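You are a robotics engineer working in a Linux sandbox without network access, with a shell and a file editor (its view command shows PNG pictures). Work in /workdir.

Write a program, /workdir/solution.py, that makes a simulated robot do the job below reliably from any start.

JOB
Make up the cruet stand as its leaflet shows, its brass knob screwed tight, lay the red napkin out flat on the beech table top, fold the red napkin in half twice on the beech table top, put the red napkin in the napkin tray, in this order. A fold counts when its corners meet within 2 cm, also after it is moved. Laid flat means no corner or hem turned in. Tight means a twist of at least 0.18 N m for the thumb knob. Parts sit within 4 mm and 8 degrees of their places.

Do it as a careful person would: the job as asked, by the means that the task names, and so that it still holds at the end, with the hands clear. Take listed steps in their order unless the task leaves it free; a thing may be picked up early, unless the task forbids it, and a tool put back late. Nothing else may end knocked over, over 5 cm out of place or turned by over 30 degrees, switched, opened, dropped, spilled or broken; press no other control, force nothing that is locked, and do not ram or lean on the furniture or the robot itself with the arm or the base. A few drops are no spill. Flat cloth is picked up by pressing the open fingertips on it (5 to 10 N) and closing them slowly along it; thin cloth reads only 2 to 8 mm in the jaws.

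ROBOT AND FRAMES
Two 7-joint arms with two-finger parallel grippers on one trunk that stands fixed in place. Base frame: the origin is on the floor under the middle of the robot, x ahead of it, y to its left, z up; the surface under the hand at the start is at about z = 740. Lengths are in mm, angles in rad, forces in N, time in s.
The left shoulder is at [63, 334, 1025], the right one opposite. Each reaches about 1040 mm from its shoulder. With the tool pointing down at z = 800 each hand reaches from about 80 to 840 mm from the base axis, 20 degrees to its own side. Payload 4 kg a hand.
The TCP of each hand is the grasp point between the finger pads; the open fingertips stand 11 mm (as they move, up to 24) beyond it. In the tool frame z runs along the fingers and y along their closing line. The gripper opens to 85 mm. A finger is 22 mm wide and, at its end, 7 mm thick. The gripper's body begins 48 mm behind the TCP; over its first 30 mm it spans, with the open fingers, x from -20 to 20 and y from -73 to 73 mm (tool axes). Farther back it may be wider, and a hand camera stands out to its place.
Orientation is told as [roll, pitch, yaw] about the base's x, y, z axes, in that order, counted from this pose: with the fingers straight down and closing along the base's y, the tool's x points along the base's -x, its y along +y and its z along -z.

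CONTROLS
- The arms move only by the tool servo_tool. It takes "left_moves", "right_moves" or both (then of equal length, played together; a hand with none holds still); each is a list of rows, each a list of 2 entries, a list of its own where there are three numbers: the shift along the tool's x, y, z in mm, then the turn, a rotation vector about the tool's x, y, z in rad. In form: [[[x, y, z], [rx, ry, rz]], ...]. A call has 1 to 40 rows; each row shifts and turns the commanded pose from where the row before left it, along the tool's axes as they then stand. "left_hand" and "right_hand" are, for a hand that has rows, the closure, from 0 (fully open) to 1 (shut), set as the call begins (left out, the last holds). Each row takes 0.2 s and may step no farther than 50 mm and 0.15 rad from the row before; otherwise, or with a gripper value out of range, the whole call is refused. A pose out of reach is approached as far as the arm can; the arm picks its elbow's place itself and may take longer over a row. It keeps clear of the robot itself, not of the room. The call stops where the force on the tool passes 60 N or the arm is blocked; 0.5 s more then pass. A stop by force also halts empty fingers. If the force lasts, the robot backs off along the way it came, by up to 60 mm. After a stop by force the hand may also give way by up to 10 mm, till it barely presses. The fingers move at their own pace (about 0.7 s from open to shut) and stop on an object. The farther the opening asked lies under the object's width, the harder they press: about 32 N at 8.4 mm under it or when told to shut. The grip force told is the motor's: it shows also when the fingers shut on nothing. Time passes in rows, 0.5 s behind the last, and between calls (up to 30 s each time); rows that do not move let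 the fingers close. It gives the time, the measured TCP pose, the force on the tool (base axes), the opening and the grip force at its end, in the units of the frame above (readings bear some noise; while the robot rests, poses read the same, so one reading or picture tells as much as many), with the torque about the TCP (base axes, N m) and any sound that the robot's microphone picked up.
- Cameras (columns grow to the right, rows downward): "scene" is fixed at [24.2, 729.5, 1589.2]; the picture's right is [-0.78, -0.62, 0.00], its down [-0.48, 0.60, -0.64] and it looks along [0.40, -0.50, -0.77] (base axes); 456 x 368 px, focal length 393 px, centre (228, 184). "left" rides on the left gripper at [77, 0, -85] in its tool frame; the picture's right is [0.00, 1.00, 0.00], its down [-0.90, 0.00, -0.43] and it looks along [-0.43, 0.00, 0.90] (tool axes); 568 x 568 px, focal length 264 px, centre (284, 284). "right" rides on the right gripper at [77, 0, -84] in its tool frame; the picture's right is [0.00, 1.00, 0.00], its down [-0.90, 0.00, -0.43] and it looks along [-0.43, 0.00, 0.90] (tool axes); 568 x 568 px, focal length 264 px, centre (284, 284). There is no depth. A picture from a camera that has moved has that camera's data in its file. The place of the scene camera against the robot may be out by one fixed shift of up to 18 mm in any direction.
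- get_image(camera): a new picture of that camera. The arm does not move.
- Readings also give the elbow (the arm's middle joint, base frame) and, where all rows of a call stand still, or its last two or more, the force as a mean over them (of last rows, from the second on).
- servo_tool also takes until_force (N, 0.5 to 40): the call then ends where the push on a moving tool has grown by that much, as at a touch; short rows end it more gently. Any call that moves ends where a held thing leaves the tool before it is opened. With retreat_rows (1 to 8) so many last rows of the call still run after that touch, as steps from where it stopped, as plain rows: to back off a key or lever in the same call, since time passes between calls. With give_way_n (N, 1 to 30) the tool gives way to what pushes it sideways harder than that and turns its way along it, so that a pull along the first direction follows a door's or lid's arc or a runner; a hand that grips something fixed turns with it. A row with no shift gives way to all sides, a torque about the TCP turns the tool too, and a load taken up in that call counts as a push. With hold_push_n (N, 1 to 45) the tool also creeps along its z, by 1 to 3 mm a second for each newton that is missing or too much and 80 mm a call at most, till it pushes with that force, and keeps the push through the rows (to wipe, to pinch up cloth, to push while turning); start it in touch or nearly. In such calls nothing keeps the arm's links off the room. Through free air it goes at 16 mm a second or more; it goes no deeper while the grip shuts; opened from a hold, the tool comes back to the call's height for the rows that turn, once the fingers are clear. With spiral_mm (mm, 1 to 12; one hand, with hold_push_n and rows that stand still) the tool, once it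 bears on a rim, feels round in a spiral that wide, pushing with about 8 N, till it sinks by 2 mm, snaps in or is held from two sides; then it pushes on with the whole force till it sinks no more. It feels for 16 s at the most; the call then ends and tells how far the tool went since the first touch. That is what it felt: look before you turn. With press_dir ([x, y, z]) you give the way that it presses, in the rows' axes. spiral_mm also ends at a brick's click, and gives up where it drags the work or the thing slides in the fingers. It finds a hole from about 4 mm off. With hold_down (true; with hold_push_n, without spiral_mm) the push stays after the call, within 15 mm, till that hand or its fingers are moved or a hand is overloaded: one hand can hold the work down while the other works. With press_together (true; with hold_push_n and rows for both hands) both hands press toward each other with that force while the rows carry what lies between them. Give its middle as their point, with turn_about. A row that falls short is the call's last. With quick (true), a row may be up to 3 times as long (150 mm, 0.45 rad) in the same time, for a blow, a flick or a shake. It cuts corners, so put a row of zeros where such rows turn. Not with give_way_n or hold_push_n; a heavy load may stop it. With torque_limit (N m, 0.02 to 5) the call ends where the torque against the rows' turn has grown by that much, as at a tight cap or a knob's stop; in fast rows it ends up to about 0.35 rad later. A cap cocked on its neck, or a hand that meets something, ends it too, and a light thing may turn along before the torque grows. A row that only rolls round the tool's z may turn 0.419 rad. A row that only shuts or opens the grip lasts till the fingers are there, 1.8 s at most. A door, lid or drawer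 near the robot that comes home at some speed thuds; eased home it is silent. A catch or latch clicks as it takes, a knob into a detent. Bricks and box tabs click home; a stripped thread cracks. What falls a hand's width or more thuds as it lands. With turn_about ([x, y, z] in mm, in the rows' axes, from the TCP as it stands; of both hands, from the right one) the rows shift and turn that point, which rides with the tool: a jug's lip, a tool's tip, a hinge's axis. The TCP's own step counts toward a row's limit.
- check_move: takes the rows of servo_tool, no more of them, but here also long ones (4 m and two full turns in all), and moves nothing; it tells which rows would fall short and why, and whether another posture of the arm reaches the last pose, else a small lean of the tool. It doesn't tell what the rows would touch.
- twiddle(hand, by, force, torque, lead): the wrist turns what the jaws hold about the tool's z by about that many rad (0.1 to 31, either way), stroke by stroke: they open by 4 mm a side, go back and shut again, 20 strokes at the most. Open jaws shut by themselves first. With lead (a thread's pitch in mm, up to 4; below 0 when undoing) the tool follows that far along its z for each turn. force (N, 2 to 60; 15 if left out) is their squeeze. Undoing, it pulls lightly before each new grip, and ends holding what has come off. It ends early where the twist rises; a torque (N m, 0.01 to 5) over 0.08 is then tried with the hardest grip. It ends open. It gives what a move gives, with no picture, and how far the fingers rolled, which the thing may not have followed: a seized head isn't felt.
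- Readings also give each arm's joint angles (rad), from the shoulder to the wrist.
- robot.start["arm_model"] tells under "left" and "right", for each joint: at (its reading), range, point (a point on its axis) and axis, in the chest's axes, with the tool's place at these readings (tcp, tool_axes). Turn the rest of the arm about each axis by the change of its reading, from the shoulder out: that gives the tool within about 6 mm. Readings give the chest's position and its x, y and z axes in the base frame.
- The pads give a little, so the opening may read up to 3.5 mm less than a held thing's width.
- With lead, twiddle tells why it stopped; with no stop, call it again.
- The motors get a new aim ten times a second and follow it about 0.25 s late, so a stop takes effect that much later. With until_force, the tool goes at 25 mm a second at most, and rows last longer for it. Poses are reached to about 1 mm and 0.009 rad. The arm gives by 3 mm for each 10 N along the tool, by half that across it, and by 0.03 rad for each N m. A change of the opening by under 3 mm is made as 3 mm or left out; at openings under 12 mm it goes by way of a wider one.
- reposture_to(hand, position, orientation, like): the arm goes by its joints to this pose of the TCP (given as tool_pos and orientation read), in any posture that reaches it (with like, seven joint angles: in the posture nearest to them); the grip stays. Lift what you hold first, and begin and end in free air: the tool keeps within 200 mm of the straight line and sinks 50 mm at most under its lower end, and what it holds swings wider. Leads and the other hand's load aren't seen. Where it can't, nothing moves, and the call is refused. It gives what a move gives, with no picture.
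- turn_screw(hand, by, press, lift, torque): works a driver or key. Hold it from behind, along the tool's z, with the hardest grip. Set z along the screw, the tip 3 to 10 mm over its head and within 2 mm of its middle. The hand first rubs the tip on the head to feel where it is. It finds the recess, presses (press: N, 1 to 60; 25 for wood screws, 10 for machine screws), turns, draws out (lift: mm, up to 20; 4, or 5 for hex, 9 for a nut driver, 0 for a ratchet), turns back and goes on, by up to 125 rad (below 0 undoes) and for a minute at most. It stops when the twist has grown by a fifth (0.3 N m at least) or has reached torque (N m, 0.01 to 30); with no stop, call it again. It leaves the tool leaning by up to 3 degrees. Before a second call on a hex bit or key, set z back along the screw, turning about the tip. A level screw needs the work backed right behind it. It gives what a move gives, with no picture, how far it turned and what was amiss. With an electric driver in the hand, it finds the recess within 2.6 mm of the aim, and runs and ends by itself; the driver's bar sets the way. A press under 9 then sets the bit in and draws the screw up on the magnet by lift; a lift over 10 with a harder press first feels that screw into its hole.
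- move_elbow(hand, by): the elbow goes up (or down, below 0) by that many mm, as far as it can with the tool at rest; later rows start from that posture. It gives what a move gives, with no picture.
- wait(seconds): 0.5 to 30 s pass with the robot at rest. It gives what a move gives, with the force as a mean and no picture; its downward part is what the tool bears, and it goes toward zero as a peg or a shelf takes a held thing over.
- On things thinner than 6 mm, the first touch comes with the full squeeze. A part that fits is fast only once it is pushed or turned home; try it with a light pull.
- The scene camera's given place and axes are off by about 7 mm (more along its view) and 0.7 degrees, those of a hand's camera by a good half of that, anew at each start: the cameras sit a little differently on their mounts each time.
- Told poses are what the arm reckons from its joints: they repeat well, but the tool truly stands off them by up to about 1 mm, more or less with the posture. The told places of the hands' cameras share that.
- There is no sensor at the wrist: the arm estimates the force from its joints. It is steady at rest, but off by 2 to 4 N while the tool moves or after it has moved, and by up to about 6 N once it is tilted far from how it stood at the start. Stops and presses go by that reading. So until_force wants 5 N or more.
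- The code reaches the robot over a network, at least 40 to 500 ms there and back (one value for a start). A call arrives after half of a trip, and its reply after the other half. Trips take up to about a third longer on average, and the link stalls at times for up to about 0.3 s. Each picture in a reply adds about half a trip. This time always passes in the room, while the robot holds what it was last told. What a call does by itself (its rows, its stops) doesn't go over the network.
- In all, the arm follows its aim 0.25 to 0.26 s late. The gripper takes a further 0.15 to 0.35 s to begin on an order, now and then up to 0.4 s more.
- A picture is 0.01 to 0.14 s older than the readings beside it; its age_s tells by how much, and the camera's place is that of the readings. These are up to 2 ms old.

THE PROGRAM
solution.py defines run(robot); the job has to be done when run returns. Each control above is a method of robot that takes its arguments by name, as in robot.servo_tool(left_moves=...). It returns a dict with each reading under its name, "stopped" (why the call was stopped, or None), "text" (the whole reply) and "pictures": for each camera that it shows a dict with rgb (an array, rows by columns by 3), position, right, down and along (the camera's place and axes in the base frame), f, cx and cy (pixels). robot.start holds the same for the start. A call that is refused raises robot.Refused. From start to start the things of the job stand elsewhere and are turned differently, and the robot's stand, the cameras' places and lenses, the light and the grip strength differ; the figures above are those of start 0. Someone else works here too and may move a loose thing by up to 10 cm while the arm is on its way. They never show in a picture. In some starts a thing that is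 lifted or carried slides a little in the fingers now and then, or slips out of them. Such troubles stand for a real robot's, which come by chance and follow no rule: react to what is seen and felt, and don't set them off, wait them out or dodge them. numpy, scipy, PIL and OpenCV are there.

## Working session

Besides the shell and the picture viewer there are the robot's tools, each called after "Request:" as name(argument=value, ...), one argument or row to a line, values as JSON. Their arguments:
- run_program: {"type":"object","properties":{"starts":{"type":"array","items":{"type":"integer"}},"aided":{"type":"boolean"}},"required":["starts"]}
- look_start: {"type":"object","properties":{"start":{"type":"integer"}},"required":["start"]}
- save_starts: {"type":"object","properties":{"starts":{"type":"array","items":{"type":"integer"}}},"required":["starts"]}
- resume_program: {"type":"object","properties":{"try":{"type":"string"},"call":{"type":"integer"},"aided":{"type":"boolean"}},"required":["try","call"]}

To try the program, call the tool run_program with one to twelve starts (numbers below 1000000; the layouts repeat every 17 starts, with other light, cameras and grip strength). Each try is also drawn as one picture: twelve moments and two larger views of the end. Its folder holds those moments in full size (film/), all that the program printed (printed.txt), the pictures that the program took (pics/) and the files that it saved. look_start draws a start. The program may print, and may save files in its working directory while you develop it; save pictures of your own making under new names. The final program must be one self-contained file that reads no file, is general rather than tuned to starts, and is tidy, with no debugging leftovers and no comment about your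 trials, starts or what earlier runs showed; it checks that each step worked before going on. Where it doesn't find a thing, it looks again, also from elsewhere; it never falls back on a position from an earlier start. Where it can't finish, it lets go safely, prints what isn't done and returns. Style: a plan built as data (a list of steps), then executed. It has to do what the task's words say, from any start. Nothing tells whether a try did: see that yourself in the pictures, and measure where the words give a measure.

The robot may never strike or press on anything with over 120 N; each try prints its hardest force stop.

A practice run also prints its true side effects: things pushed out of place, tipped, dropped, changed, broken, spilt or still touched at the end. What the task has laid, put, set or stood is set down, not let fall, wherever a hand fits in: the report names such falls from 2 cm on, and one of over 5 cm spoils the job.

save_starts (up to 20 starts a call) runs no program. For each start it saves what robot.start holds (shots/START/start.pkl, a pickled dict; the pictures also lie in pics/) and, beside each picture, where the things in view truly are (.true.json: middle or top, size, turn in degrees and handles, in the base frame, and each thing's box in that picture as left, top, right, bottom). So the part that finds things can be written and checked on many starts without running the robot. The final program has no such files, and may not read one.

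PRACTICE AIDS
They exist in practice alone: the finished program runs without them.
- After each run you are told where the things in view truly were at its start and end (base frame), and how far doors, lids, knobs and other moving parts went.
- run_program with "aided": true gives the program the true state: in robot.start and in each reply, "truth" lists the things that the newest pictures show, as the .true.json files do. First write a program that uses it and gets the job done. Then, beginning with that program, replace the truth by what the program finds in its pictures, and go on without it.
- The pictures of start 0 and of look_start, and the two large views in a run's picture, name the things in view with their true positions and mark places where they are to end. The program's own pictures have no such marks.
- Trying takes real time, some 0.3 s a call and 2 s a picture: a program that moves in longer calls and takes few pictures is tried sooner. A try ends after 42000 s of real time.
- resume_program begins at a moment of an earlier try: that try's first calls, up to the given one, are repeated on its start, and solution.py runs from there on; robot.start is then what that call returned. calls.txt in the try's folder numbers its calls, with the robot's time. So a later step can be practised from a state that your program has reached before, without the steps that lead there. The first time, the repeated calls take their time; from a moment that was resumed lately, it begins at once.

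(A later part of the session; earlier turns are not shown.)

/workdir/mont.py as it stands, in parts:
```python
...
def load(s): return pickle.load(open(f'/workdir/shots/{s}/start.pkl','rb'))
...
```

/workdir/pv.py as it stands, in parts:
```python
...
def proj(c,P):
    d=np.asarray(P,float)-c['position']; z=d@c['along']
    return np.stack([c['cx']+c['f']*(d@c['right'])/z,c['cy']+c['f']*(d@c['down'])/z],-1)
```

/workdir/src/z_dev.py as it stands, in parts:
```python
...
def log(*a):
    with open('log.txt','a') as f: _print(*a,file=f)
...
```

Request:
run_program(
  starts=[1,2,3,4,5,6,7,8,9,10,11,12],
  aided=true,
)

```text
start 1: the program ran to its end; ended at 223 s after 160 calls; force stops 0; side effects: none; picture: runs/016_start1/film.png
truly, at the start (base frame, mm): cruet stand middle [659.0, 187.0, 803.0], turned -142.0 degrees; handle post middle [492.0, 449.0, 796.0], turned -94.0 degrees; salt shaker middle [414.0, 209.0, 778.0], turned 176.0 degrees; pepper shaker middle [530.0, 344.0, 778.0], turned -1.0 degrees; sesame oil cruet middle [402.0, 363.0, 784.0], turned -102.0 degrees; rice vinegar cruet middle [408.0, 120.0, 784.0], turned 19.0 degrees; thumb knob middle [589.0, 456.0, 751.0], turned 153.0 degrees; red napkin middle [741.0, -239.0, 770.0], its own corners [[677.0, -126.0, 759.0], [661.0, -313.0, 756.0], [822.0, -345.0, 757.0], [815.0, -165.0, 757.0]], 33% lying open; beech table top top [698.0, 50.0, 740.0], turned -90.0 degrees; napkin tray top [508.0, -270.0, 745.0], turned -90.0 degrees; napkin tray middle [508.0, -270.0, 754.0], turned -90.0 degrees; peg board middle [462.0, 451.0, 755.0], turned -94.0 degrees; linen basket middle [740.0, -240.0, 758.0], turned -89.0 degrees; leaflet middle [898.0, 199.0, 873.0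], turned -91.0 degrees
truly, at the end (base frame, mm): cruet stand middle [659.0, 187.0, 803.0], turned -142.0 degrees; handle post middle [660.0, 187.0, 810.0], turned -66.0 degrees; salt shaker middle [377.0, 260.0, 758.0], turned -144.0 degrees; pepper shaker middle [605.0, 194.0, 790.0], turned -8.0 degrees; sesame oil cruet middle [714.0, 181.0, 796.0], turned 52.0 degrees; rice vinegar cruet middle [653.0, 133.0, 796.0], turned 102.0 degrees; thumb knob middle [659.0, 187.0, 871.0], turned 173.0 degrees; red napkin middle [741.0, -239.0, 770.0], its own corners [[677.0, -126.0, 759.0], [661.0, -313.0, 756.0], [822.0, -345.0, 757.0], [815.0, -165.0, 757.0]], 33% lying open; beech table top top [698.0, 50.0, 740.0], turned -90.0 degrees; napkin tray top [508.0, -270.0, 745.0], turned -90.0 degrees; leaflet middle [898.0, 199.0, 873.0], turned -91.0 degrees; napkin tray middle [508.0, -270.0, 754.0], turned -90.0 degrees; linen basket middle [740.0, -240.0, 758.0], turned -89.0 degrees; peg board middle [462.0, 451.0, 755.0], turned -94.0 degrees

start 2: the program ran to its end; ended at 225 s after 161 calls; force stops 0; side effects: none; picture: runs/016_start2/film.png
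truly, at the start (base frame, mm): cruet stand middle [568.0, 281.0, 803.0], turned -31.0 degrees; handle post middle [463.0, 506.0, 796.0], turned -82.0 degrees; salt shaker middle [351.0, 174.0, 778.0], turned -4.0 degrees; pepper shaker middle [368.0, 572.0, 778.0], turned -167.0 degrees; sesame oil cruet middle [409.0, 251.0, 784.0], turned 179.0 degrees; rice vinegar cruet middle [576.0, 489.0, 784.0], turned 133.0 degrees; thumb knob middle [425.0, 579.0, 751.0], turned -160.0 degrees; red napkin middle [774.0, -150.0, 770.0], its own corners [[703.0, -42.0, 759.0], [700.0, -229.0, 756.0], [863.0, -250.0, 757.0], [843.0, -71.0, 757.0]], 32% lying open; beech table top top [648.0, 100.0, 740.0], turned -90.0 degrees; napkin tray top [458.0, -220.0, 745.0], turned -90.0 degrees; napkin tray middle [458.0, -220.0, 754.0], turned -90.0 degrees; linen basket middle [773.0, -151.0, 758.0], turned -85.0 degrees; peg board middle [433.0, 502.0, 755.0], turned -82.0 degrees
truly, at the end (base frame, mm): cruet stand middle [568.0, 281.0, 803.0], turned -31.0 degrees; handle post middle [569.0, 281.0, 810.0], turned -53.0 degrees; salt shaker middle [515.0, 268.0, 790.0], turned 11.0 degrees; pepper shaker middle [581.0, 228.0, 790.0], turned -64.0 degrees; sesame oil cruet middle [555.0, 334.0, 796.0], turned 103.0 degrees; rice vinegar cruet middle [621.0, 294.0, 796.0], turned -33.0 degrees; thumb knob middle [568.0, 281.0, 871.0], turned -96.0 degrees; red napkin middle [774.0, -150.0, 770.0], its own corners [[703.0, -42.0, 759.0], [700.0, -229.0, 756.0], [863.0, -250.0, 757.0], [843.0, -71.0, 757.0]], 32% lying open; beech table top top [648.0, 100.0, 740.0], turned -90.0 degrees; napkin tray top [458.0, -220.0, 745.0], turned -90.0 degrees; napkin tray middle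 [458.0, -220.0, 754.0], turned -90.0 degrees; leaflet middle [861.0, 324.0, 873.0], turned -87.0 degrees; peg board middle [433.0, 502.0, 755.0], turned -82.0 degrees; linen basket middle [773.0, -151.0, 758.0], turned -85.0 degrees

start 3: the program ran to its end; ended at 270 s after 168 calls; force stops 0; side effects: none; picture: runs/016_start3/film.png
truly, at the start (base frame, mm): cruet stand middle [580.0, 233.0, 803.0], turned 65.0 degrees; handle post middle [446.0, 401.0, 796.0], turned -91.0 degrees; salt shaker middle [618.0, 411.0, 778.0], turned 162.0 degrees; pepper shaker middle [351.0, 205.0, 778.0], turned 147.0 degrees; sesame oil cruet middle [357.0, 575.0, 784.0], turned 18.0 degrees; rice vinegar cruet middle [540.0, 532.0, 784.0], turned 27.0 degrees; thumb knob middle [414.0, 284.0, 751.0], turned 123.0 degrees; red napkin middle [733.0, -199.0, 770.0], its own corners [[739.0, -69.0, 759.0], [627.0, -219.0, 756.0], [747.0, -331.0, 757.0], [835.0, -175.0, 757.0]], 32% lying open; beech table top top [598.0, 100.0, 740.0], turned -90.0 degrees; napkin tray top [408.0, -220.0, 745.0], turned -90.0 degrees; peg board middle [416.0, 402.0, 755.0], turned -91.0 degrees; napkin tray middle [408.0, -220.0, 754.0], turned -90.0 degrees; leaflet middle [807.0, 312.0, 873.0], turned -86.0 degrees
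truly, at the end (base frame, mm): cruet stand middle [580.0, 233.0, 803.0], turned 65.0 degrees; handle post middle [579.0, 233.0, 810.0], turned -91.0 degrees; salt shaker middle [599.0, 181.0, 790.0], turned -87.0 degrees; pepper shaker middle [632.0, 251.0, 790.0], turned -13.0 degrees; sesame oil cruet middle [528.0, 213.0, 796.0], turned 37.0 degrees; rice vinegar cruet middle [561.0, 284.0, 796.0], turned -43.0 degrees; thumb knob middle [580.0, 233.0, 871.0], turned 93.0 degrees; red napkin middle [733.0, -199.0, 770.0], its own corners [[739.0, -69.0, 759.0], [627.0, -219.0, 756.0], [747.0, -331.0, 757.0], [835.0, -175.0, 757.0]], 32% lying open; beech table top top [598.0, 100.0, 740.0], turned -90.0 degrees; napkin tray top [408.0, -220.0, 745.0], turned -90.0 degrees; leaflet middle [807.0, 312.0, 873.0], turned -86.0 degrees; peg board middle [416.0, 402.0, 755.0], turned -91.0 degrees; napkin tray middle [408.0, -220.0, 754.0], turned -90.0 degrees

start 4: the program ran to its end; ended at 189 s after 159 calls; force stops 0; side effects: none; picture: runs/016_start4/film.png
truly, at the start (base frame, mm): cruet stand middle [565.0, 253.0, 803.0], turned -69.0 degrees; handle post middle [419.0, 491.0, 796.0], turned -93.0 degrees; salt shaker middle [400.0, 207.0, 778.0], turned 45.0 degrees; pepper shaker middle [279.0, 488.0, 778.0], turned 118.0 degrees; sesame oil cruet middle [468.0, 397.0, 784.0], turned -160.0 degrees; rice vinegar cruet middle [373.0, 306.0, 784.0], turned 91.0 degrees; thumb knob middle [346.0, 537.0, 756.0], turned 165.0 degrees; red napkin middle [661.0, -243.0, 770.0], its own corners [[610.0, -124.0, 759.0], [573.0, -307.0, 756.0], [730.0, -357.0, 757.0], [742.0, -178.0, 757.0]], 32% lying open; beech table top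 top [598.0, 50.0, 740.0], turned -90.0 degrees; napkin tray top [408.0, -270.0, 745.0], turned -90.0 degrees; linen basket middle [659.0, -244.0, 758.0], turned -95.0 degrees; peg board middle [389.0, 492.0, 755.0], turned -93.0 degrees; napkin tray middle [408.0, -270.0, 754.0], turned -90.0 degrees; leaflet middle [800.0, 292.0, 873.0], turned -86.0 degrees
truly, at the end (base frame, mm): cruet stand middle [565.0, 253.0, 803.0], turned -69.0 degrees; handle post middle [565.0, 253.0, 810.0], turned -94.0 degrees; salt shaker middle [515.0, 275.0, 790.0], turned 51.0 degrees; pepper shaker middle [542.0, 203.0, 790.0], turned -175.0 degrees; sesame oil cruet middle [588.0, 303.0, 796.0], turned 86.0 degrees; rice vinegar cruet middle [615.0, 231.0, 796.0], turned -114.0 degrees; thumb knob middle [346.0, 537.0, 756.0], turned 164.0 degrees; red napkin middle [661.0, -243.0, 770.0], its own corners [[610.0, -124.0, 759.0], [573.0, -307.0, 756.0], [730.0, -357.0, 757.0], [742.0, -178.0, 757.0]], 32% lying open; beech table top top [598.0, 50.0, 740.0], turned -90.0 degrees; napkin tray top [408.0, -270.0, 745.0], turned -90.0 degrees; leaflet middle [800.0, 292.0, 873.0], turned -86.0 degrees; linen basket middle [659.0, -244.0, 758.0], turned -95.0 degrees; napkin tray middle [408.0, -270.0, 754.0], turned -90.0 degrees; peg board middle [389.0, 492.0, 755.0], turned -93.0 degrees

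start 5: the program ran to its end; ended at 249 s after 163 calls; force stops 0; side effects: none; picture: runs/016_start5/film.png
truly, at the start (base frame, mm): cruet stand middle [660.0, 368.0, 803.0], turned 120.0 degrees; handle post middle [409.0, 408.0, 796.0], turned -94.0 degrees; salt shaker middle [703.0, 171.0, 778.0], turned -126.0 degrees; pepper shaker middle [574.0, 91.0, 778.0], turned 171.0 degrees; sesame oil cruet middle [377.0, 173.0, 784.0], turned -54.0 degrees; rice vinegar cruet middle [369.0, 282.0, 784.0], turned -117.0 degrees; thumb knob middle [306.0, 410.0, 751.0], turned -31.0 degrees; red napkin middle [753.0, -267.0, 770.0], its own corners [[737.0, -138.0, 759.0], [651.0, -304.0, 756.0], [788.0, -395.0, 757.0], [850.0, -227.0, 757.0]], 32% lying open; beech table top top [648.0, 0.0, 740.0], turned -90.0 degrees; napkin tray top [458.0, -320.0, 745.0], turned -90.0 degrees; napkin tray middle [458.0, -320.0, 754.0], turned -90.0 degrees; peg board middle [379.0, 410.0, 755.0], turned -94.0 degrees; leaflet middle [885.0, 261.0, 873.0], turned -90.0 degrees; linen basket middle [752.0, -267.0, 758.0], turned -111.0 degrees
truly, at the end (base frame, mm): cruet stand middle [660.0, 368.0, 803.0], turned 120.0 degrees; handle post middle [661.0, 369.0, 810.0], turned -112.0 degrees; salt shaker middle [713.0, 354.0, 790.0], turned 39.0 degrees; pepper shaker middle [674.0, 420.0, 790.0], turned 66.0 degrees; sesame oil cruet middle [645.0, 315.0, 796.0], turned 51.0 degrees; rice vinegar cruet middle [608.0, 382.0, 796.0], turned -133.0 degrees; thumb knob middle [660.0, 368.0, 871.0], turned -15.0 degrees; red napkin middle [753.0, -267.0, 770.0], its own corners [[737.0, -138.0, 759.0], [651.0, -304.0, 756.0], [788.0, -395.0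, 757.0], [850.0, -227.0, 757.0]], 32% lying open; beech table top top [648.0, 0.0, 740.0], turned -90.0 degrees; napkin tray top [458.0, -320.0, 745.0], turned -90.0 degrees; leaflet middle [885.0, 261.0, 873.0], turned -90.0 degrees; napkin tray middle [458.0, -320.0, 754.0], turned -90.0 degrees; peg board middle [379.0, 410.0, 755.0], turned -94.0 degrees; linen basket middle [752.0, -267.0, 758.0], turned -111.0 degrees

start 6: the program ran to its end; ended at 219 s after 166 calls; force stops 0; side effects: none; picture: runs/016_start6/film.png
truly, at the start (base frame, mm): cruet stand middle [614.0, 238.0, 803.0], turned -89.0 degrees; handle post middle [415.0, 352.0, 796.0], turned -95.0 degrees; salt shaker middle [335.0, 126.0, 778.0], turned -148.0 degrees; pepper shaker middle [453.0, 258.0, 778.0], turned 80.0 degrees; sesame oil cruet middle [471.0, 168.0, 784.0], turned 32.0 degrees; rice vinegar cruet middle [530.0, 38.0, 784.0], turned -152.0 degrees; thumb knob middle [401.0, 398.0, 751.0], turned -5.0 degrees; red napkin middle [812.0, -315.0, 770.0], its own corners [[823.0, -186.0, 759.0], [705.0, -331.0, 756.0], [821.0, -448.0, 757.0], [915.0, -295.0, 757.0]], 32% lying open; beech table top top [648.0, -50.0, 740.0], turned -90.0 degrees; napkin tray top [458.0, -370.0, 745.0], turned -90.0 degrees; napkin tray middle [458.0, -370.0, 754.0], turned -90.0 degrees; peg board middle [385.0, 355.0, 755.0], turned -95.0 degrees
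truly, at the end (base frame, mm): cruet stand middle [614.0, 238.0, 803.0], turned -89.0 degrees; handle post middle [615.0, 238.0, 810.0], turned -22.0 degrees; salt shaker middle [574.0, 276.0, 790.0], turned 168.0 degrees; pepper shaker middle [576.0, 200.0, 790.0], turned 151.0 degrees; sesame oil cruet middle [652.0, 279.0, 796.0], turned -102.0 degrees; rice vinegar cruet middle [653.0, 200.0, 796.0], turned -15.0 degrees; thumb knob middle [614.0, 238.0, 871.0], turned 99.0 degrees; red napkin middle [812.0, -315.0, 770.0], its own corners [[823.0, -186.0, 759.0], [705.0, -331.0, 756.0], [821.0, -448.0, 757.0], [915.0, -295.0, 757.0]], 32% lying open; beech table top top [648.0, -50.0, 740.0], turned -90.0 degrees; napkin tray top [458.0, -370.0, 745.0], turned -90.0 degrees; leaflet middle [868.0, 214.0, 873.0], turned -89.0 degrees; napkin tray middle [458.0, -370.0, 754.0], turned -90.0 degrees; peg board middle [386.0, 355.0, 755.0], turned -95.0 degrees

start 7: the program ran to its end; ended at 282 s after 179 calls; force stops 0; side effects: none; picture: runs/016_start7/film.png
truly, at the start (base frame, mm): cruet stand middle [691.0, 426.0, 803.0], turned -15.0 degrees; handle post middle [480.0, 469.0, 796.0], turned -109.0 degrees; salt shaker middle [400.0, 250.0, 778.0], turned -143.0 degrees; pepper shaker middle [570.0, 485.0, 778.0], turned -13.0 degrees; sesame oil cruet middle [482.0, 147.0, 784.0], turned 74.0 degrees; rice vinegar cruet middle [404.0, 376.0, 784.0], turned 89.0 degrees; thumb knob middle [642.0, 244.0, 751.0], turned -66.0 degrees; red napkin middle [789.0, -300.0, 770.0], its own corners [[721.0, -189.0, 759.0], [712.0, -376.0, 756.0], [874.0, -402.0, 757.0], [860.0, -223.0, 757.0]], 32% lying open; beech table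 top top [698.0, 50.0, 740.0], turned -90.0 degrees; napkin tray top [508.0, -270.0, 745.0], turned -90.0 degrees; napkin tray middle [508.0, -270.0, 754.0], turned -90.0 degrees; peg board middle [451.0, 479.0, 755.0], turned -109.0 degrees; linen basket middle [788.0, -301.0, 758.0], turned -87.0 degrees
truly, at the end (base frame, mm): cruet stand middle [691.0, 426.0, 803.0], turned -15.0 degrees; handle post middle [691.0, 426.0, 810.0], turned -114.0 degrees; salt shaker middle [644.0, 398.0, 790.0], turned -113.0 degrees; pepper shaker middle [719.0, 379.0, 790.0], turned 107.0 degrees; sesame oil cruet middle [664.0, 475.0, 796.0], turned 17.0 degrees; rice vinegar cruet middle [738.0, 453.0, 796.0], turned -71.0 degrees; thumb knob middle [691.0, 426.0, 871.0], turned -52.0 degrees; red napkin middle [789.0, -300.0, 770.0], its own corners [[721.0, -189.0, 759.0], [712.0, -376.0, 756.0], [874.0, -402.0, 757.0], [860.0, -223.0, 757.0]], 32% lying open; beech table top top [698.0, 50.0, 740.0], turned -90.0 degrees; napkin tray top [508.0, -270.0, 745.0], turned -90.0 degrees; napkin tray middle [508.0, -270.0, 754.0], turned -90.0 degrees; peg board middle [451.0, 479.0, 755.0], turned -109.0 degrees; leaflet middle [914.0, 211.0, 873.0], turned -85.0 degrees; linen basket middle [788.0, -301.0, 758.0], turned -87.0 degrees

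start 8: the program ran to its end; ended at 264 s after 170 calls; force stops 0; side effects: none; picture: runs/016_start8/film.png
truly, at the start (base frame, mm): cruet stand middle [722.0, 333.0, 803.0], turned 86.0 degrees; handle post middle [576.0, 414.0, 796.0], turned -94.0 degrees; salt shaker middle [560.0, 324.0, 778.0], turned 139.0 degrees; pepper shaker middle [465.0, 137.0, 778.0], turned -166.0 degrees; sesame oil cruet middle [462.0, 338.0, 784.0], turned 166.0 degrees; rice vinegar cruet middle [605.0, 94.0, 784.0], turned 30.0 degrees; thumb knob middle [544.0, 172.0, 751.0], turned 118.0 degrees; red napkin middle [842.0, -280.0, 770.0], its own corners [[729.0, -217.0, 759.0], [812.0, -384.0, 756.0], [966.0, -328.0, 757.0], [867.0, -178.0, 757.0]], 32% lying open; beech table top top [748.0, 0.0, 740.0], turned -90.0 degrees; napkin tray top [558.0, -320.0, 745.0], turned -90.0 degrees; peg board middle [546.0, 416.0, 755.0], turned -94.0 degrees; napkin tray middle [558.0, -320.0, 754.0], turned -90.0 degrees
truly, at the end (base frame, mm): cruet stand middle [722.0, 333.0, 803.0], turned 86.0 degrees; handle post middle [722.0, 333.0, 810.0], turned -111.0 degrees; salt shaker middle [759.0, 292.0, 790.0], turned -90.0 degrees; pepper shaker middle [763.0, 369.0, 790.0], turned 55.0 degrees; sesame oil cruet middle [681.0, 297.0, 796.0], turned -150.0 degrees; rice vinegar cruet middle [686.0, 375.0, 796.0], turned -19.0 degrees; thumb knob middle [722.0, 333.0, 871.0], turned 133.0 degrees; red napkin middle [842.0, -280.0, 770.0], its own corners [[729.0, -217.0, 759.0], [812.0, -384.0, 756.0], [966.0, -328.0, 757.0], [867.0, -178.0, 757.0]], 32% lying open; beech table top top [748.0, 0.0, 740.0], turned -90.0 degrees; napkin tray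 top [558.0, -320.0, 745.0], turned -90.0 degrees; peg board middle [546.0, 416.0, 755.0], turned -94.0 degrees; leaflet middle [972.0, 216.0, 873.0], turned -92.0 degrees; napkin tray middle [558.0, -320.0, 754.0], turned -90.0 degrees

start 9: the program ran to its end; ended at 253 s after 155 calls; force stops 0; side effects: none; picture: runs/016_start9/film.png
truly, at the start (base frame, mm): cruet stand middle [713.0, 286.0, 803.0], turned -107.0 degrees; handle post middle [474.0, 369.0, 796.0], turned -90.0 degrees; salt shaker middle [661.0, 56.0, 778.0], turned -145.0 degrees; pepper shaker middle [393.0, 155.0, 778.0], turned 102.0 degrees; sesame oil cruet middle [511.0, 15.0, 784.0], turned -92.0 degrees; rice vinegar cruet middle [544.0, 281.0, 784.0], turned -110.0 degrees; thumb knob middle [389.0, 411.0, 756.0], turned -48.0 degrees; red napkin middle [860.0, -357.0, 770.0], its own corners [[746.0, -296.0, 759.0], [832.0, -462.0, 756.0], [985.0, -403.0, 757.0], [883.0, -255.0, 757.0]], 32% lying open; beech table top top [698.0, -50.0, 740.0], turned -90.0 degrees; napkin tray top [508.0, -370.0, 745.0], turned -90.0 degrees; napkin tray middle [508.0, -370.0, 754.0], turned -90.0 degrees; peg board middle [444.0, 369.0, 755.0], turned -90.0 degrees; leaflet middle [928.0, 187.0, 873.0], turned -88.0 degrees
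truly, at the end (base frame, mm): cruet stand middle [713.0, 286.0, 803.0], turned -107.0 degrees; handle post middle [713.0, 286.0, 810.0], turned -91.0 degrees; salt shaker middle [688.0, 333.0, 790.0], turned 153.0 degrees; pepper shaker middle [664.0, 259.0, 790.0], turned 129.0 degrees; sesame oil cruet middle [761.0, 311.0, 796.0], turned 116.0 degrees; rice vinegar cruet middle [739.0, 237.0, 796.0], turned 8.0 degrees; thumb knob middle [388.0, 411.0, 756.0], turned -48.0 degrees; red napkin middle [860.0, -357.0, 770.0], its own corners [[746.0, -296.0, 759.0], [832.0, -462.0, 756.0], [985.0, -403.0, 757.0], [883.0, -255.0, 757.0]], 32% lying open; beech table top top [698.0, -50.0, 740.0], turned -90.0 degrees; napkin tray top [508.0, -370.0, 745.0], turned -90.0 degrees; leaflet middle [928.0, 187.0, 873.0], turned -88.0 degrees; napkin tray middle [508.0, -370.0, 754.0], turned -90.0 degrees; peg board middle [444.0, 369.0, 755.0], turned -90.0 degrees

start 10: the program ran to its end; ended at 207 s after 162 calls; force stops 0; side effects: none; picture: runs/016_start10/film.png
truly, at the start (base frame, mm): cruet stand middle [633.0, 317.0, 803.0], turned -4.0 degrees; handle post middle [464.0, 329.0, 796.0], turned -92.0 degrees; salt shaker middle [339.0, 191.0, 778.0], turned -53.0 degrees; pepper shaker middle [556.0, 151.0, 778.0], turned -170.0 degrees; sesame oil cruet middle [529.0, 69.0, 784.0], turned -12.0 degrees; rice vinegar cruet middle [448.0, 1.0, 784.0], turned 9.0 degrees; thumb knob middle [353.0, 390.0, 751.0], turned -68.0 degrees; red napkin middle [722.0, -320.0, 770.0], its own corners [[682.0, -197.0, 759.0], [629.0, -377.0, 756.0], [782.0, -439.0, 757.0], [809.0, -262.0, 757.0]], 32% lying open; beech table top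 top [648.0, -50.0, 740.0], turned -90.0 degrees; napkin tray top [458.0, -370.0, 745.0], turned -90.0 degrees; napkin tray middle [458.0, -370.0, 754.0], turned -90.0 degrees; peg board middle [434.0, 330.0, 755.0], turned -92.0 degrees; linen basket middle [721.0, -321.0, 758.0], turned -100.0 degrees; leaflet middle [869.0, 173.0, 873.0], turned -87.0 degrees
truly, at the end (base frame, mm): cruet stand middle [633.0, 317.0, 803.0], turned -4.0 degrees; handle post middle [633.0, 317.0, 810.0], turned -92.0 degrees; salt shaker middle [592.0, 281.0, 790.0], turned -13.0 degrees; pepper shaker middle [669.0, 275.0, 790.0], turned -69.0 degrees; sesame oil cruet middle [598.0, 358.0, 796.0], turned -60.0 degrees; rice vinegar cruet middle [674.0, 352.0, 796.0], turned -129.0 degrees; thumb knob middle [353.0, 390.0, 751.0], turned -68.0 degrees; red napkin middle [722.0, -320.0, 770.0], its own corners [[682.0, -197.0, 759.0], [629.0, -377.0, 756.0], [782.0, -439.0, 757.0], [809.0, -262.0, 757.0]], 32% lying open; beech table top top [648.0, -50.0, 740.0], turned -90.0 degrees; napkin tray top [458.0, -370.0, 745.0], turned -90.0 degrees; peg board middle [434.0, 330.0, 755.0], turned -92.0 degrees; leaflet middle [869.0, 173.0, 873.0], turned -87.0 degrees; napkin tray middle [458.0, -370.0, 754.0], turned -90.0 degrees; linen basket middle [721.0, -321.0, 758.0], turned -100.0 degrees

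start 11: the program ran to its end; ended at 207 s after 151 calls; force stops 0; side effects: none; picture: runs/016_start11/film.png
truly, at the start (base frame, mm): cruet stand middle [611.0, 259.0, 803.0], turned -75.0 degrees; handle post middle [358.0, 446.0, 796.0], turned -90.0 degrees; salt shaker middle [397.0, 312.0, 778.0], turned -30.0 degrees; pepper shaker middle [563.0, 85.0, 778.0], turned 154.0 degrees; sesame oil cruet middle [321.0, 279.0, 784.0], turned -99.0 degrees; rice vinegar cruet middle [333.0, 134.0, 784.0], turned 38.0 degrees; thumb knob middle [450.0, 394.0, 751.0], turned -83.0 degrees; red napkin middle [721.0, -228.0, 770.0], its own corners [[686.0, -103.0, 759.0], [625.0, -281.0, 756.0], [775.0, -350.0, 757.0], [810.0, -174.0, 757.0]], 32% lying open; beech table top top [598.0, 0.0, 740.0], turned -90.0 degrees; napkin tray top [408.0, -320.0, 745.0], turned -90.0 degrees; napkin tray middle [408.0, -320.0, 754.0], turned -90.0 degrees; peg board middle [328.0, 446.0, 755.0], turned -90.0 degrees; leaflet middle [827.0, 230.0, 873.0], turned -90.0 degrees; linen basket middle [719.0, -229.0, 758.0], turned -102.0 degrees
truly, at the end (base frame, mm): cruet stand middle [611.0, 259.0, 803.0], turned -75.0 degrees; handle post middle [611.0, 259.0, 810.0], turned -90.0 degrees; salt shaker middle [563.0, 287.0, 790.0], turned -45.0 degrees; pepper shaker middle [584.0, 211.0, 790.0], turned -147.0 degrees; sesame oil cruet middle [639.0, 305.0, 796.0], turned 126.0 degrees; rice vinegar cruet middle [659.0, 232.0, 796.0], turned -172.0 degrees; thumb knob middle [359.0, 371.0, 751.0], turned -87.0 degrees; red napkin middle [721.0, -228.0, 770.0], its own corners [[686.0, -103.0, 759.0], [625.0, -281.0, 756.0], [775.0,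 -350.0, 757.0], [810.0, -174.0, 757.0]], 32% lying open; beech table top top [598.0, 0.0, 740.0], turned -90.0 degrees; napkin tray top [408.0, -320.0, 745.0], turned -90.0 degrees; leaflet middle [827.0, 230.0, 873.0], turned -90.0 degrees; napkin tray middle [408.0, -320.0, 754.0], turned -90.0 degrees; peg board middle [328.0, 446.0, 755.0], turned -90.0 degrees; linen basket middle [719.0, -229.0, 758.0], turned -102.0 degrees

start 12: the program ran to its end; ended at 241 s after 172 calls; force stops 0; side effects: none; picture: runs/016_start12/film.png
truly, at the start (base frame, mm): cruet stand middle [590.0, 251.0, 803.0], turned -155.0 degrees; handle post middle [467.0, 420.0, 796.0], turned -74.0 degrees; salt shaker middle [394.0, 246.0, 778.0], turned 158.0 degrees; pepper shaker middle [336.0, 480.0, 778.0], turned 87.0 degrees; sesame oil cruet middle [319.0, 317.0, 784.0], turned 26.0 degrees; rice vinegar cruet middle [383.0, 64.0, 784.0], turned -24.0 degrees; thumb knob middle [335.0, 191.0, 751.0], turned 137.0 degrees; red napkin middle [719.0, -308.0, 770.0], its own corners [[713.0, -179.0, 759.0], [615.0, -338.0, 756.0], [746.0, -439.0, 757.0], [819.0, -275.0, 757.0]], 32% lying open; beech table top top [598.0, 0.0, 740.0], turned -90.0 degrees; napkin tray top [408.0, -320.0, 745.0], turned -90.0 degrees; napkin tray middle [408.0, -320.0, 754.0], turned -90.0 degrees; linen basket middle [718.0, -309.0, 758.0], turned -115.0 degrees; peg board middle [438.0, 412.0, 755.0], turned -74.0 degrees
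truly, at the end (base frame, mm): cruet stand middle [590.0, 251.0, 803.0], turned -155.0 degrees; handle post middle [590.0, 251.0, 810.0], turned -69.0 degrees; salt shaker middle [399.0, 304.0, 758.0], turned 172.0 degrees; pepper shaker middle [538.0, 270.0, 790.0], turned 67.0 degrees; sesame oil cruet middle [642.0, 232.0, 796.0], turned -175.0 degrees; rice vinegar cruet middle [571.0, 200.0, 796.0], turned 46.0 degrees; thumb knob middle [590.0, 251.0, 871.0], turned 137.0 degrees; red napkin middle [719.0, -308.0, 770.0], its own corners [[713.0, -179.0, 759.0], [615.0, -338.0, 756.0], [746.0, -439.0, 757.0], [819.0, -275.0, 757.0]], 32% lying open; beech table top top [598.0, 0.0, 740.0], turned -90.0 degrees; napkin tray top [408.0, -320.0, 745.0], turned -90.0 degrees; leaflet middle [816.0, 255.0, 873.0], turned -95.0 degrees; napkin tray middle [408.0, -320.0, 754.0], turned -90.0 degrees; peg board middle [439.0, 412.0, 755.0], turned -74.0 degrees; linen basket middle [718.0, -309.0, 758.0], turned -115.0 degrees
```

```bash
cd /workdir; grep -c SPIRAL runs/016*/log.txt | tr '\n' ' '; echo; grep MOVED runs/016*/log.txt; for s in 1 12; do grep -v '  pic' runs/016_start$s/log.txt | grep -A14 'TRUTH round salt' | cut -c1-250; done;  grep -v '  pic' runs/016_start11/log.txt | grep -B8 -A14 'TRUTH over thumb' | cut -c1-220|head -40
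```

```text
runs/016_start1/log.txt:0 runs/016_start10/log.txt:0 runs/016_start11/log.txt:0 runs/016_start12/log.txt:0 runs/016_start2/log.txt:0 runs/016_start3/log.txt:0 runs/016_start4/log.txt:0 runs/016_start5/log.txt:0 runs/016_start6/log.txt:0 runs/016_start7/log.txt:0 runs/016_start8/log.txt:0 runs/016_start9/log.txt:0 
   TRUTH round salt shaker ([414.0, 209.0, 778.0], 176.0, 0, 'tool', [-0.3, -0.1, 22.2])
#65 111.7 servo L1 [413.7, 209.0, 800.2] [0.0, 0.0, 0.79] q[2.1, 0.6, 0.6, 1.5] F[0, 0, 2] w36.0 g41.5  [2s] 
   TRUTH shut salt shaker ([414.0, 209.0, 778.0], 176.0, 0, 'tool', [-0.3, -0.2, 22.2])
#67 113.4 servo L3 [413.9, 209.7, 830.5] [0.0, 0.0, 0.79] q[2.0, 0.5, 0.7, 1.5] F[-1, 0, 0] w36.0 g41.7  [1s] 
   TRUTH lifted salt shaker ([414.0, 210.0, 808.0], 176.0, 0, 'tool', [-0.3, 0.1, 22.5])
#69 115.0 servo L3 [413.1, 209.5, 960.7] [-0.0, 0.0, 0.79] q[1.8, 0.3, 1.1, 1.7] F[0, 0, 2] w0.0 g31.4 stopped in row 3 (left hand): the held thing left the tool; the commanded p [1s] 
#70 116.5 servo L1 [413.2, 209.4, 960.8] [-0.0, 0.0, 0.79] q[1.8, 0.3, 1.1, 1.7] F[0, 1, 2] w50.4 g0.0  [1s] 
#71 117.4 servo L1 [412.5, 209.0, 929.9] [-0.0, 0.0, 0.79] q[1.9, 0.3, 1.0, 1.7] F[-1, 1, 2] w50.4 g0.0  [1s] 
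#72 118.9 servo L1 [412.6, 209.2, 930.1] [-0.0, 0.0, 0.79] q[1.9, 0.3, 1.0, 1.7] F[-1, 1, 1] w85.2 g0.1  [1s] 
   TRUTH done salt shaker ([377.0, 260.0, 758.0], -144.0, 90, 'tool', [-10.8, 61.8, 171.9])
#74 121.3 servo L6 [529.8, 344.7, 929.8] [0.0, 0.0, -0.0] q[1.6, 0.5, 1.2, 2.7] F[-2, 0, 1] w85.2 g0.1  [1s] 
#75 122.2 servo L1 [530.3, 343.7, 889.8] [0.0, 0.0, 0.0] q[1.6, 0.6, 1.1, 2.7] F[-1, 0, 2] w85.2 g0.1  [1s] 
   TRUTH over pepper shaker ([530.0, 344.0, 778.0], -1.0, 0, 'tool', [0.3, -0.1, 111.8])
#77 124.0 servo L1 [529.5, 344.1, 845.4] [0.0, 0.0, 0.0] q[1.7, 0.6, 1.0, 2.6] F[-1, 0, 1] w58.4 g0.1  [1s] 
#78 124.9 servo L1 [529.6, 344.1, 845.5] [0.0, 0.0, 0.0] q[1.7, 0.6, 1.0, 2.6] F[-1, 0, 2] w58.4 g0.1  [1s] 
   TRUTH round salt shaker ([394.0, 246.0, 778.0], 158.0, 0, 'tool', [-0.1, 0.1, 21.6])
#69 116.2 servo L1 [394.0, 245.7, 799.7] [-0.0, 0.0, 0.0] q[2.2, 0.7, 0.6, 2.2] F[-1, -2, 1] w36.0 g38.1  [2s] 
   TRUTH shut salt shaker ([394.0, 246.0, 778.0], 158.0, 0, 'tool', [0.0, 0.4, 21.7])
#71 117.8 servo L3 [394.1, 245.7, 830.2] [-0.0, 0.0, 0.0] q[2.1, 0.6, 0.7, 2.3] F[0, -2, 0] w36.0 g38.6  [1s] 
   TRUTH lifted salt shaker ([395.0, 246.0, 808.0], 158.0, 0, 'tool', [-0.9, 0.3, 22.2])
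#73 119.5 servo L3 [394.2, 245.3, 959.6] [-0.0, -0.01, 0.0] q[1.9, 0.3, 1.0, 2.5] F[-1, -2, 1] w24.0 g1.5 stopped in row 3 (left hand): the held thing left the tool; the commanded p [1s] {'heard': 'thud'}
#74 126.5 servo L32 [608.9, 300.9, 960.0] [0.0, -0.0, -1.92] q[1.2, -0.1, 1.3, -1.2] F[0, -1, 1] w0.0 g30.6  [5s] 
   TRUTH carry salt shaker ([399.0, 304.0, 758.0], 172.0, 90, 'tool', [-68.9, -197.9, 202.3])
   TRUTH carry cruet stand ([590.0, 251.0, 803.0], -155.0, 0, 'tool', [-52.6, -0.4, 157.3])
#76 129.5 servo L5 [744.3, 299.3, 982.2] [0.0, -0.0, -1.92] q[0.0, -0.2, 1.9, -1.3] F[-1, -2, 0] w0.0 g30.8  [2s] {'left hand out of reach, approached as far as the arm can': 'row 4 (row 4: joint 4 at its end (1 is at the shoulder); short by 33.0 mm 
#77 130.9 servo L2 [745.5, 299.4, 983.0] [0.0, 0.0, -1.92] q[0.0, -0.2, 1.9, -1.3] F[-1, -1, 0] w0.0 g30.5  [1s] {'left hand out of reach, approached as far as the arm can': 'row 1 (row 1: joint 4 at its end (1 is at the shoulder); short by 29.0 mm a
#78 132.4 servo L2 [747.1, 299.2, 982.7] [0.01, 0.0, -1.92] q[0.0, -0.2, 1.9, -1.3] F[0, -2, 0] w0.0 g30.2  [1s] {'left hand out of reach, approached as far as the arm can': 'row 1 (row 1: joint 4 at its end (1 is at the shoulder); short by 28.0 mm a
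#79 133.8 servo L2 [748.0, 299.3, 982.7] [0.01, 0.0, -1.92] q[0.0, -0.2, 1.9, -1.3] F[1, -1, 1] w0.0 g30.9  [1s] {'left hand out of reach, approached as far as the arm can': 'row 1 (row 1: joint 4 at its end (1 is at the shoulder); short by 28.0 mm a
#80 135.1 servo L2 [749.3, 300.0, 982.6] [0.02, 0.0, -1.92] q[0.0, -0.2, 1.9, -1.3] F[0, -2, 2] w0.0 g30.6  [1s] {'left hand out of reach, approached as far as the arm can': 'row 1 (row 1: joint 4 at its end (1 is at the shoulder); short by 27.0 mm a
   TRUTH aimed salt shaker ([399.0, 304.0, 758.0], 172.0, 90, 'tool', [-117.0, -334.1, 218.8])
#25 41.9 servo L3 [611.2, 259.2, 839.8] [0.0, -0.0, 0.0] q[1.4, -0.5, 1.0, -2.9] F[0, 1, 9] w20.0 g20.0  [6s] 
   TRUTH home handle post ([611.0, 259.0, 810.0], -90.0, 0, 'tool', [0.3, -0.2, 29.8])
#27 44.2 servo L1 [611.0, 259.2, 839.7] [0.0, -0.0, 0.0] q[1.4, -0.5, 1.0, -2.9] F[2, 1, 0] w45.2 g0.0  [2s] 
#28 45.7 servo L3 [611.4, 259.2, 925.3] [-0.0, 0.0, 0.0] q[1.3, -0.4, 1.3, -3.0] F[3, -1, 0] w85.2 g0.1  [1s] 
   TRUTH done handle post ([611.0, 259.0, 810.0], -90.0, 0, 'tool', [0.4, 0.3, 115.3])
   TRUTH done cruet stand ([611.0, 259.0, 803.0], -75.0, 0, 'tool', [0.4, 0.3, 122.3])
#30 47.9 servo L5 [449.0, 394.3, 930.0] [0.0, -0.0, 0.26] q[1.9, -0.3, 1.0, -2.9] F[2, 0, -1] w85.2 g0.0  [1s] 
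#31 49.0 servo L2 [449.4, 394.8, 859.7] [0.0, -0.0, 0.26] q[2.0, -0.5, 0.8, -2.8] F[2, 1, -1] w85.2 g0.0  [1s] 
   TRUTH over thumb knob ([450.0, 394.0, 751.0], -83.0, 0, 'tool', [-0.2, -1.5, 108.7])
#33 51.0 servo L2 [449.8, 394.8, 811.0] [0.0, 0.0, 0.26] q[2.0, -0.6, 0.7, -2.7] F[2, 1, 0] w44.0 g0.1  [1s] 
#34 51.8 servo L1 [450.1, 393.8, 811.2] [0.0, 0.0, 0.26] q[2.0, -0.6, 0.7, -2.7] F[1, 1, -1] w44.0 g0.1  [1s] 
#35 54.4 servo L3 [450.0, 394.4, 765.1] [0.0, 0.0, 0.26] q[2.0, -0.7, 0.6, -2.6] F[2, 0, 0] w44.0 g0.0  [2s] 
#36 55.3 servo L1 [450.3, 393.8, 765.9] [0.0, -0.0, 0.26] q[2.0, -0.7, 0.6, -2.6] F[2, 0, 0] w44.0 g0.0  [1s] 
   TRUTH round thumb knob ([359.0, 371.0, 751.0], -87.0, 0, 'tool', [94.1, 1.9, 14.7])
#38 57.2 servo L1 [450.2, 393.8, 765.8] [0.0, 0.0, 0.26] q[2.0, -0.7, 0.6, -2.6] F[2, 0, 0] w0.0 g15.5  [1s] 
   TRUTH shut thumb knob ([359.0, 371.0, 751.0], -87.0, 0, 'tool', [94.0, 1.9, 14.8])
#40 58.9 servo L3 [450.4, 393.9, 796.5] [0.0, -0.0, 0.26] q[2.0, -0.6, 0.6, -2.7] F[0, 0, -2] w0.0 g14.8  [1s] 
   TRUTH lifted thumb knob ([359.0, 371.0, 751.0], -87.0, 0, 'tool', [94.3, 1.8, 45.3])
#42 60.7 servo L4 [449.8, 394.3, 959.2] [0.0, -0.0, 0.26] q[1.8, -0.3, 1.1, -2.9] F[2, 0, -1] w0.0 g15.1  [1s] 
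#43 62.1 servo L1 [450.1, 394.7, 929.1] [0.0, 0.0, 0.26] q[1.9, -0.3, 1.0, -2.9] F[1, 0, -2] w85.2 g0.1  [1s] 
   TRUTH done thumb knob ([359.0, 371.0, 751.0], -87.0, 0, 'tool', [93.8, 0.4, 178.3])
#45 64.1 servo L4 [396.6, 312.3, 929.3] [0.0, 0.0, -0.27] q[2.0, -0.2, 0.9, -2.7] F[3, 1, -1] w85.2 g0.1  [1s] 
#46 65.1 servo L1 [397.1, 313.0, 889.3] [0.0, 0.0, -0.26] q[2.1, -0.3, 0.8, -2.6] F[3, 1, -1] w85.2 g0.0  [1s] 
```

```bash
cd /workdir && python3 - <<'E'
import re,glob
for s in range(1,13):
    L=open(f'runs/016_start{s}/log.txt').read().split('\n')
    d={}
    for l in L:
        m=re.match(r"   TRUTH (shut|lifted|carry|aimed) (\S+ \S+).*?, (\d+), 'tool', (\[.*\])",l)
        if m and 'cruet stand' not in m[2]: d.setdefault(m[2][:4],[]).append(f"{m[4].replace(' ','')}t{m[3]}")
    print(s,' | '.join(k+' '+' '.join([v[0],v[-1]]) for k,v in d.items()))
E
grep -h -A12 SPIRAL runs/016_start{3,5}/log.txt | cut -c1-330 | grep -v '^right\|^left\|^chest'
```

```text
1 hand [0.3,0.0,30.2]t0 [-0.2,0.3,30.6]t0 | thum [0.3,0.5,15.3]t0 [-0.2,-0.2,15.0]t0 | salt [-0.3,-0.2,22.2]t0 [-0.3,0.1,22.5]t0 | pepp [0.3,-0.2,22.4]t0 [0.8,0.1,22.6]t0 | sesa [-0.2,0.2,15.9]t0 [0.1,0.1,15.9]t0 | rice [-0.4,-0.2,16.3]t0 [-0.0,-0.2,16.3]t0
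2 hand [0.3,0.1,30.2]t0 [-0.5,-0.0,30.1]t0 | thum [-0.4,-0.1,15.3]t0 [-0.7,-0.4,14.9]t0 | salt [-0.3,0.3,22.4]t0 [0.2,0.7,22.5]t0 | pepp [-0.0,0.2,21.8]t0 [-0.3,-0.9,24.6]t0 | sesa [0.1,0.4,16.3]t0 [0.6,-0.2,16.6]t0 | rice [0.3,-0.2,16.7]t0 [0.7,0.3,17.0]t1
3 hand [-0.0,-0.2,30.8]t0 [-0.7,0.3,30.3]t0 | thum [0.2,0.0,15.9]t0 [0.5,0.3,16.1]t0 | salt [-0.7,-0.2,22.3]t0 [-0.8,-0.1,22.5]t0 | pepp [-0.2,0.6,22.2]t0 [-0.3,0.2,22.6]t0 | sesa [0.6,-0.1,15.8]t0 [0.0,0.3,16.7]t0 | rice [-0.3,0.2,16.0]t0 [-0.3,-0.4,16.7]t0
4 hand [-0.6,-0.2,30.1]t0 [0.1,-0.0,29.6]t0 | salt [0.0,0.1,22.3]t0 [1.0,0.1,22.1]t0 | pepp [0.5,-0.0,22.5]t0 [0.3,0.1,23.0]t0 | sesa [-0.0,-0.1,15.9]t0 [0.2,0.0,16.2]t1 | rice [-1.1,0.3,15.8]t0 [-0.4,-0.4,15.7]t0
5 hand [0.4,-0.1,30.1]t0 [-2.3,0.4,30.3]t1 | thum [-0.3,-0.0,15.4]t0 [-0.3,-0.8,15.4]t0 | salt [0.0,-0.4,22.0]t0 [0.0,-0.3,21.7]t0 | pepp [-0.3,-0.1,21.6]t0 [-1.3,0.5,20.9]t0 | sesa [-0.1,-0.0,16.0]t0 [-0.2,0.2,16.5]t0 | rice [-0.1,-0.1,16.0]t0 [0.4,0.3,16.4]t0
6 hand [0.8,0.9,30.6]t0 [0.5,0.1,30.4]t0 | thum [0.3,1.1,15.0]t0 [-0.4,-0.2,15.3]t0 | salt [0.2,-0.3,21.9]t0 [0.3,0.1,22.4]t0 | pepp [-1.0,0.5,22.3]t0 [-0.8,-0.7,22.3]t1 | sesa [-0.1,-0.0,15.9]t0 [0.0,1.0,16.2]t1 | rice [-0.2,0.1,15.8]t0 [1.1,0.3,15.3]t1
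7 hand [-0.1,0.1,31.0]t0 [-0.6,0.0,31.4]t0 | thum [-0.1,0.1,14.4]t0 [-0.2,0.3,13.5]t0 | salt [-0.4,-0.0,22.2]t0 [-0.7,0.7,22.4]t1 | pepp [0.2,-0.2,22.9]t0 [-0.6,-0.0,22.3]t0 | sesa [0.1,0.3,16.2]t0 [-0.1,-0.4,16.9]t0 | rice [-0.3,-0.1,16.3]t0 [-0.4,-0.7,20.5]t0
8 hand [1.2,0.7,30.3]t1 [1.4,-0.3,29.5]t1 | thum [0.3,-0.2,15.2]t0 [1.0,-0.7,15.3]t0 | salt [0.2,1.0,22.3]t1 [-0.0,0.5,21.8]t1 | pepp [-0.0,0.3,21.2]t0 [-0.4,0.3,20.8]t1 | sesa [-0.0,-0.6,16.1]t0 [1.0,0.1,16.1]t0 | rice [0.4,-0.1,16.2]t0 [-0.2,-1.1,16.6]t0
9 hand [0.1,0.4,29.9]t1 [0.4,0.6,30.2]t0 | salt [0.4,-0.2,21.7]t0 [0.3,0.6,21.8]t0 | pepp [0.5,-0.2,23.0]t0 [0.3,-0.0,23.5]t0 | sesa [-0.0,0.1,15.9]t0 [1.3,-0.9,15.3]t0 | rice [0.2,1.2,15.5]t0 [0.6,-0.9,15.2]t1
10 hand [-0.3,-0.4,29.4]t0 [0.2,-0.1,30.2]t0 | salt [-0.1,-0.4,21.8]t0 [0.1,-0.0,21.6]t1 | pepp [-0.4,-0.1,22.0]t0 [-0.6,-0.3,21.8]t0 | sesa [0.8,-0.2,16.0]t0 [0.3,-0.6,16.3]t0 | rice [-0.3,0.3,16.2]t0 [-0.3,-0.2,16.2]t0
11 hand [0.3,-0.1,29.8]t0 [0.2,-0.1,29.9]t0 | thum [94.0,1.9,14.8]t0 [94.3,1.8,45.3]t0 | salt [-0.5,0.6,22.3]t0 [-0.7,-0.6,22.0]t0 | pepp [-0.4,0.2,21.9]t0 [-0.1,0.5,22.5]t0 | sesa [-0.3,-0.1,16.3]t0 [-1.1,0.8,16.6]t1 | rice [-0.1,-0.4,16.3]t0 [0.3,-0.1,16.9]t0
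12 hand [-1.1,0.8,30.0]t0 [-1.3,-0.1,29.7]t0 | thum [0.0,-0.1,14.8]t0 [-0.0,-0.0,14.6]t0 | salt [0.0,0.4,21.7]t0 [-117.0,-334.1,218.8]t90 | pepp [-0.5,0.1,22.1]t0 [-0.9,-0.0,22.2]t0 | sesa [0.2,0.0,16.3]t0 [0.4,-0.1,16.4]t0 | rice [0.0,-0.4,16.0]t0 [-0.7,0.2,16.1]t0
```

```bash
cd /workdir
cat > ds.py <<'E'
import pickle,cv2,numpy as np,glob
def items(run):
    with open(f'/workdir/runs/{run}/data.pkl','rb') as f:
        while True:
            try: d=pickle.load(f)
            except EOFError: return
            d['run']=run; yield d
def dec(d):
    c=dict(d['pic']); c['rgb']=cv2.imdecode(c.pop('png'),1)
    return {k:(np.array(v,float) if isinstance(v,(list,tuple)) else v) for k,v in c.items()}
def tr(d,name):
    for t in d['truth'] or []:
        if t['name']==name and 'centre' in t: return t
def runs(p): return sorted((r.split('/')[-2] for r in glob.glob(f'/workdir/runs/{p}*/data.pkl')),key=lambda r:(r[:3],int(r.split('start')[1])))
def sheet(ims,cols,out='/workdir/v/a.png',rgb=True):
    H=max(i.shape[0] for i in ims);W=max(i.shape[1] for i in ims)
    ims=[cv2.copyMakeBorder(i,0,H-i.shape[0],0,W-i.shape[1],0) for i in ims]
    while len(ims)%cols: ims.append(ims[0]*0)
    im=np.vstack([np.hstack(ims[i:i+cols]) for i in range(0,len(ims),cols)])
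    cv2.imwrite(out,im[:,:,::-1] if rgb else im)
E
python3 - <<'E'
import sys; sys.path.insert(0,'/workdir')
from ds import *; from pv import proj
ims=[]
for name in ['handle post','thumb knob','salt shaker','pepper shaker','sesame oil cruet','rice vinegar cruet']:
    for r in runs('016'):
        d=next(d for d in items(r) if d['tag']=='over:'+name); c=dec(d); u,v=proj(c,tr(d,name)['centre']).astype(int)
        w=40 if 'knob' in name else 64
        ims.append(cv2.resize(c['rgb'][v-w:v+w,u-w:u+w],(160,160),interpolation=cv2.INTER_CUBIC))
sheet(ims,12)
ims=[cv2.resize(dec(next(items(r)))['rgb'][:400],None,fx=.84,fy=.84,interpolation=cv2.INTER_AREA) for r in runs('016')]
sheet(ims,4,'/workdir/v/b.png')
E
```

```text
(no output)
```

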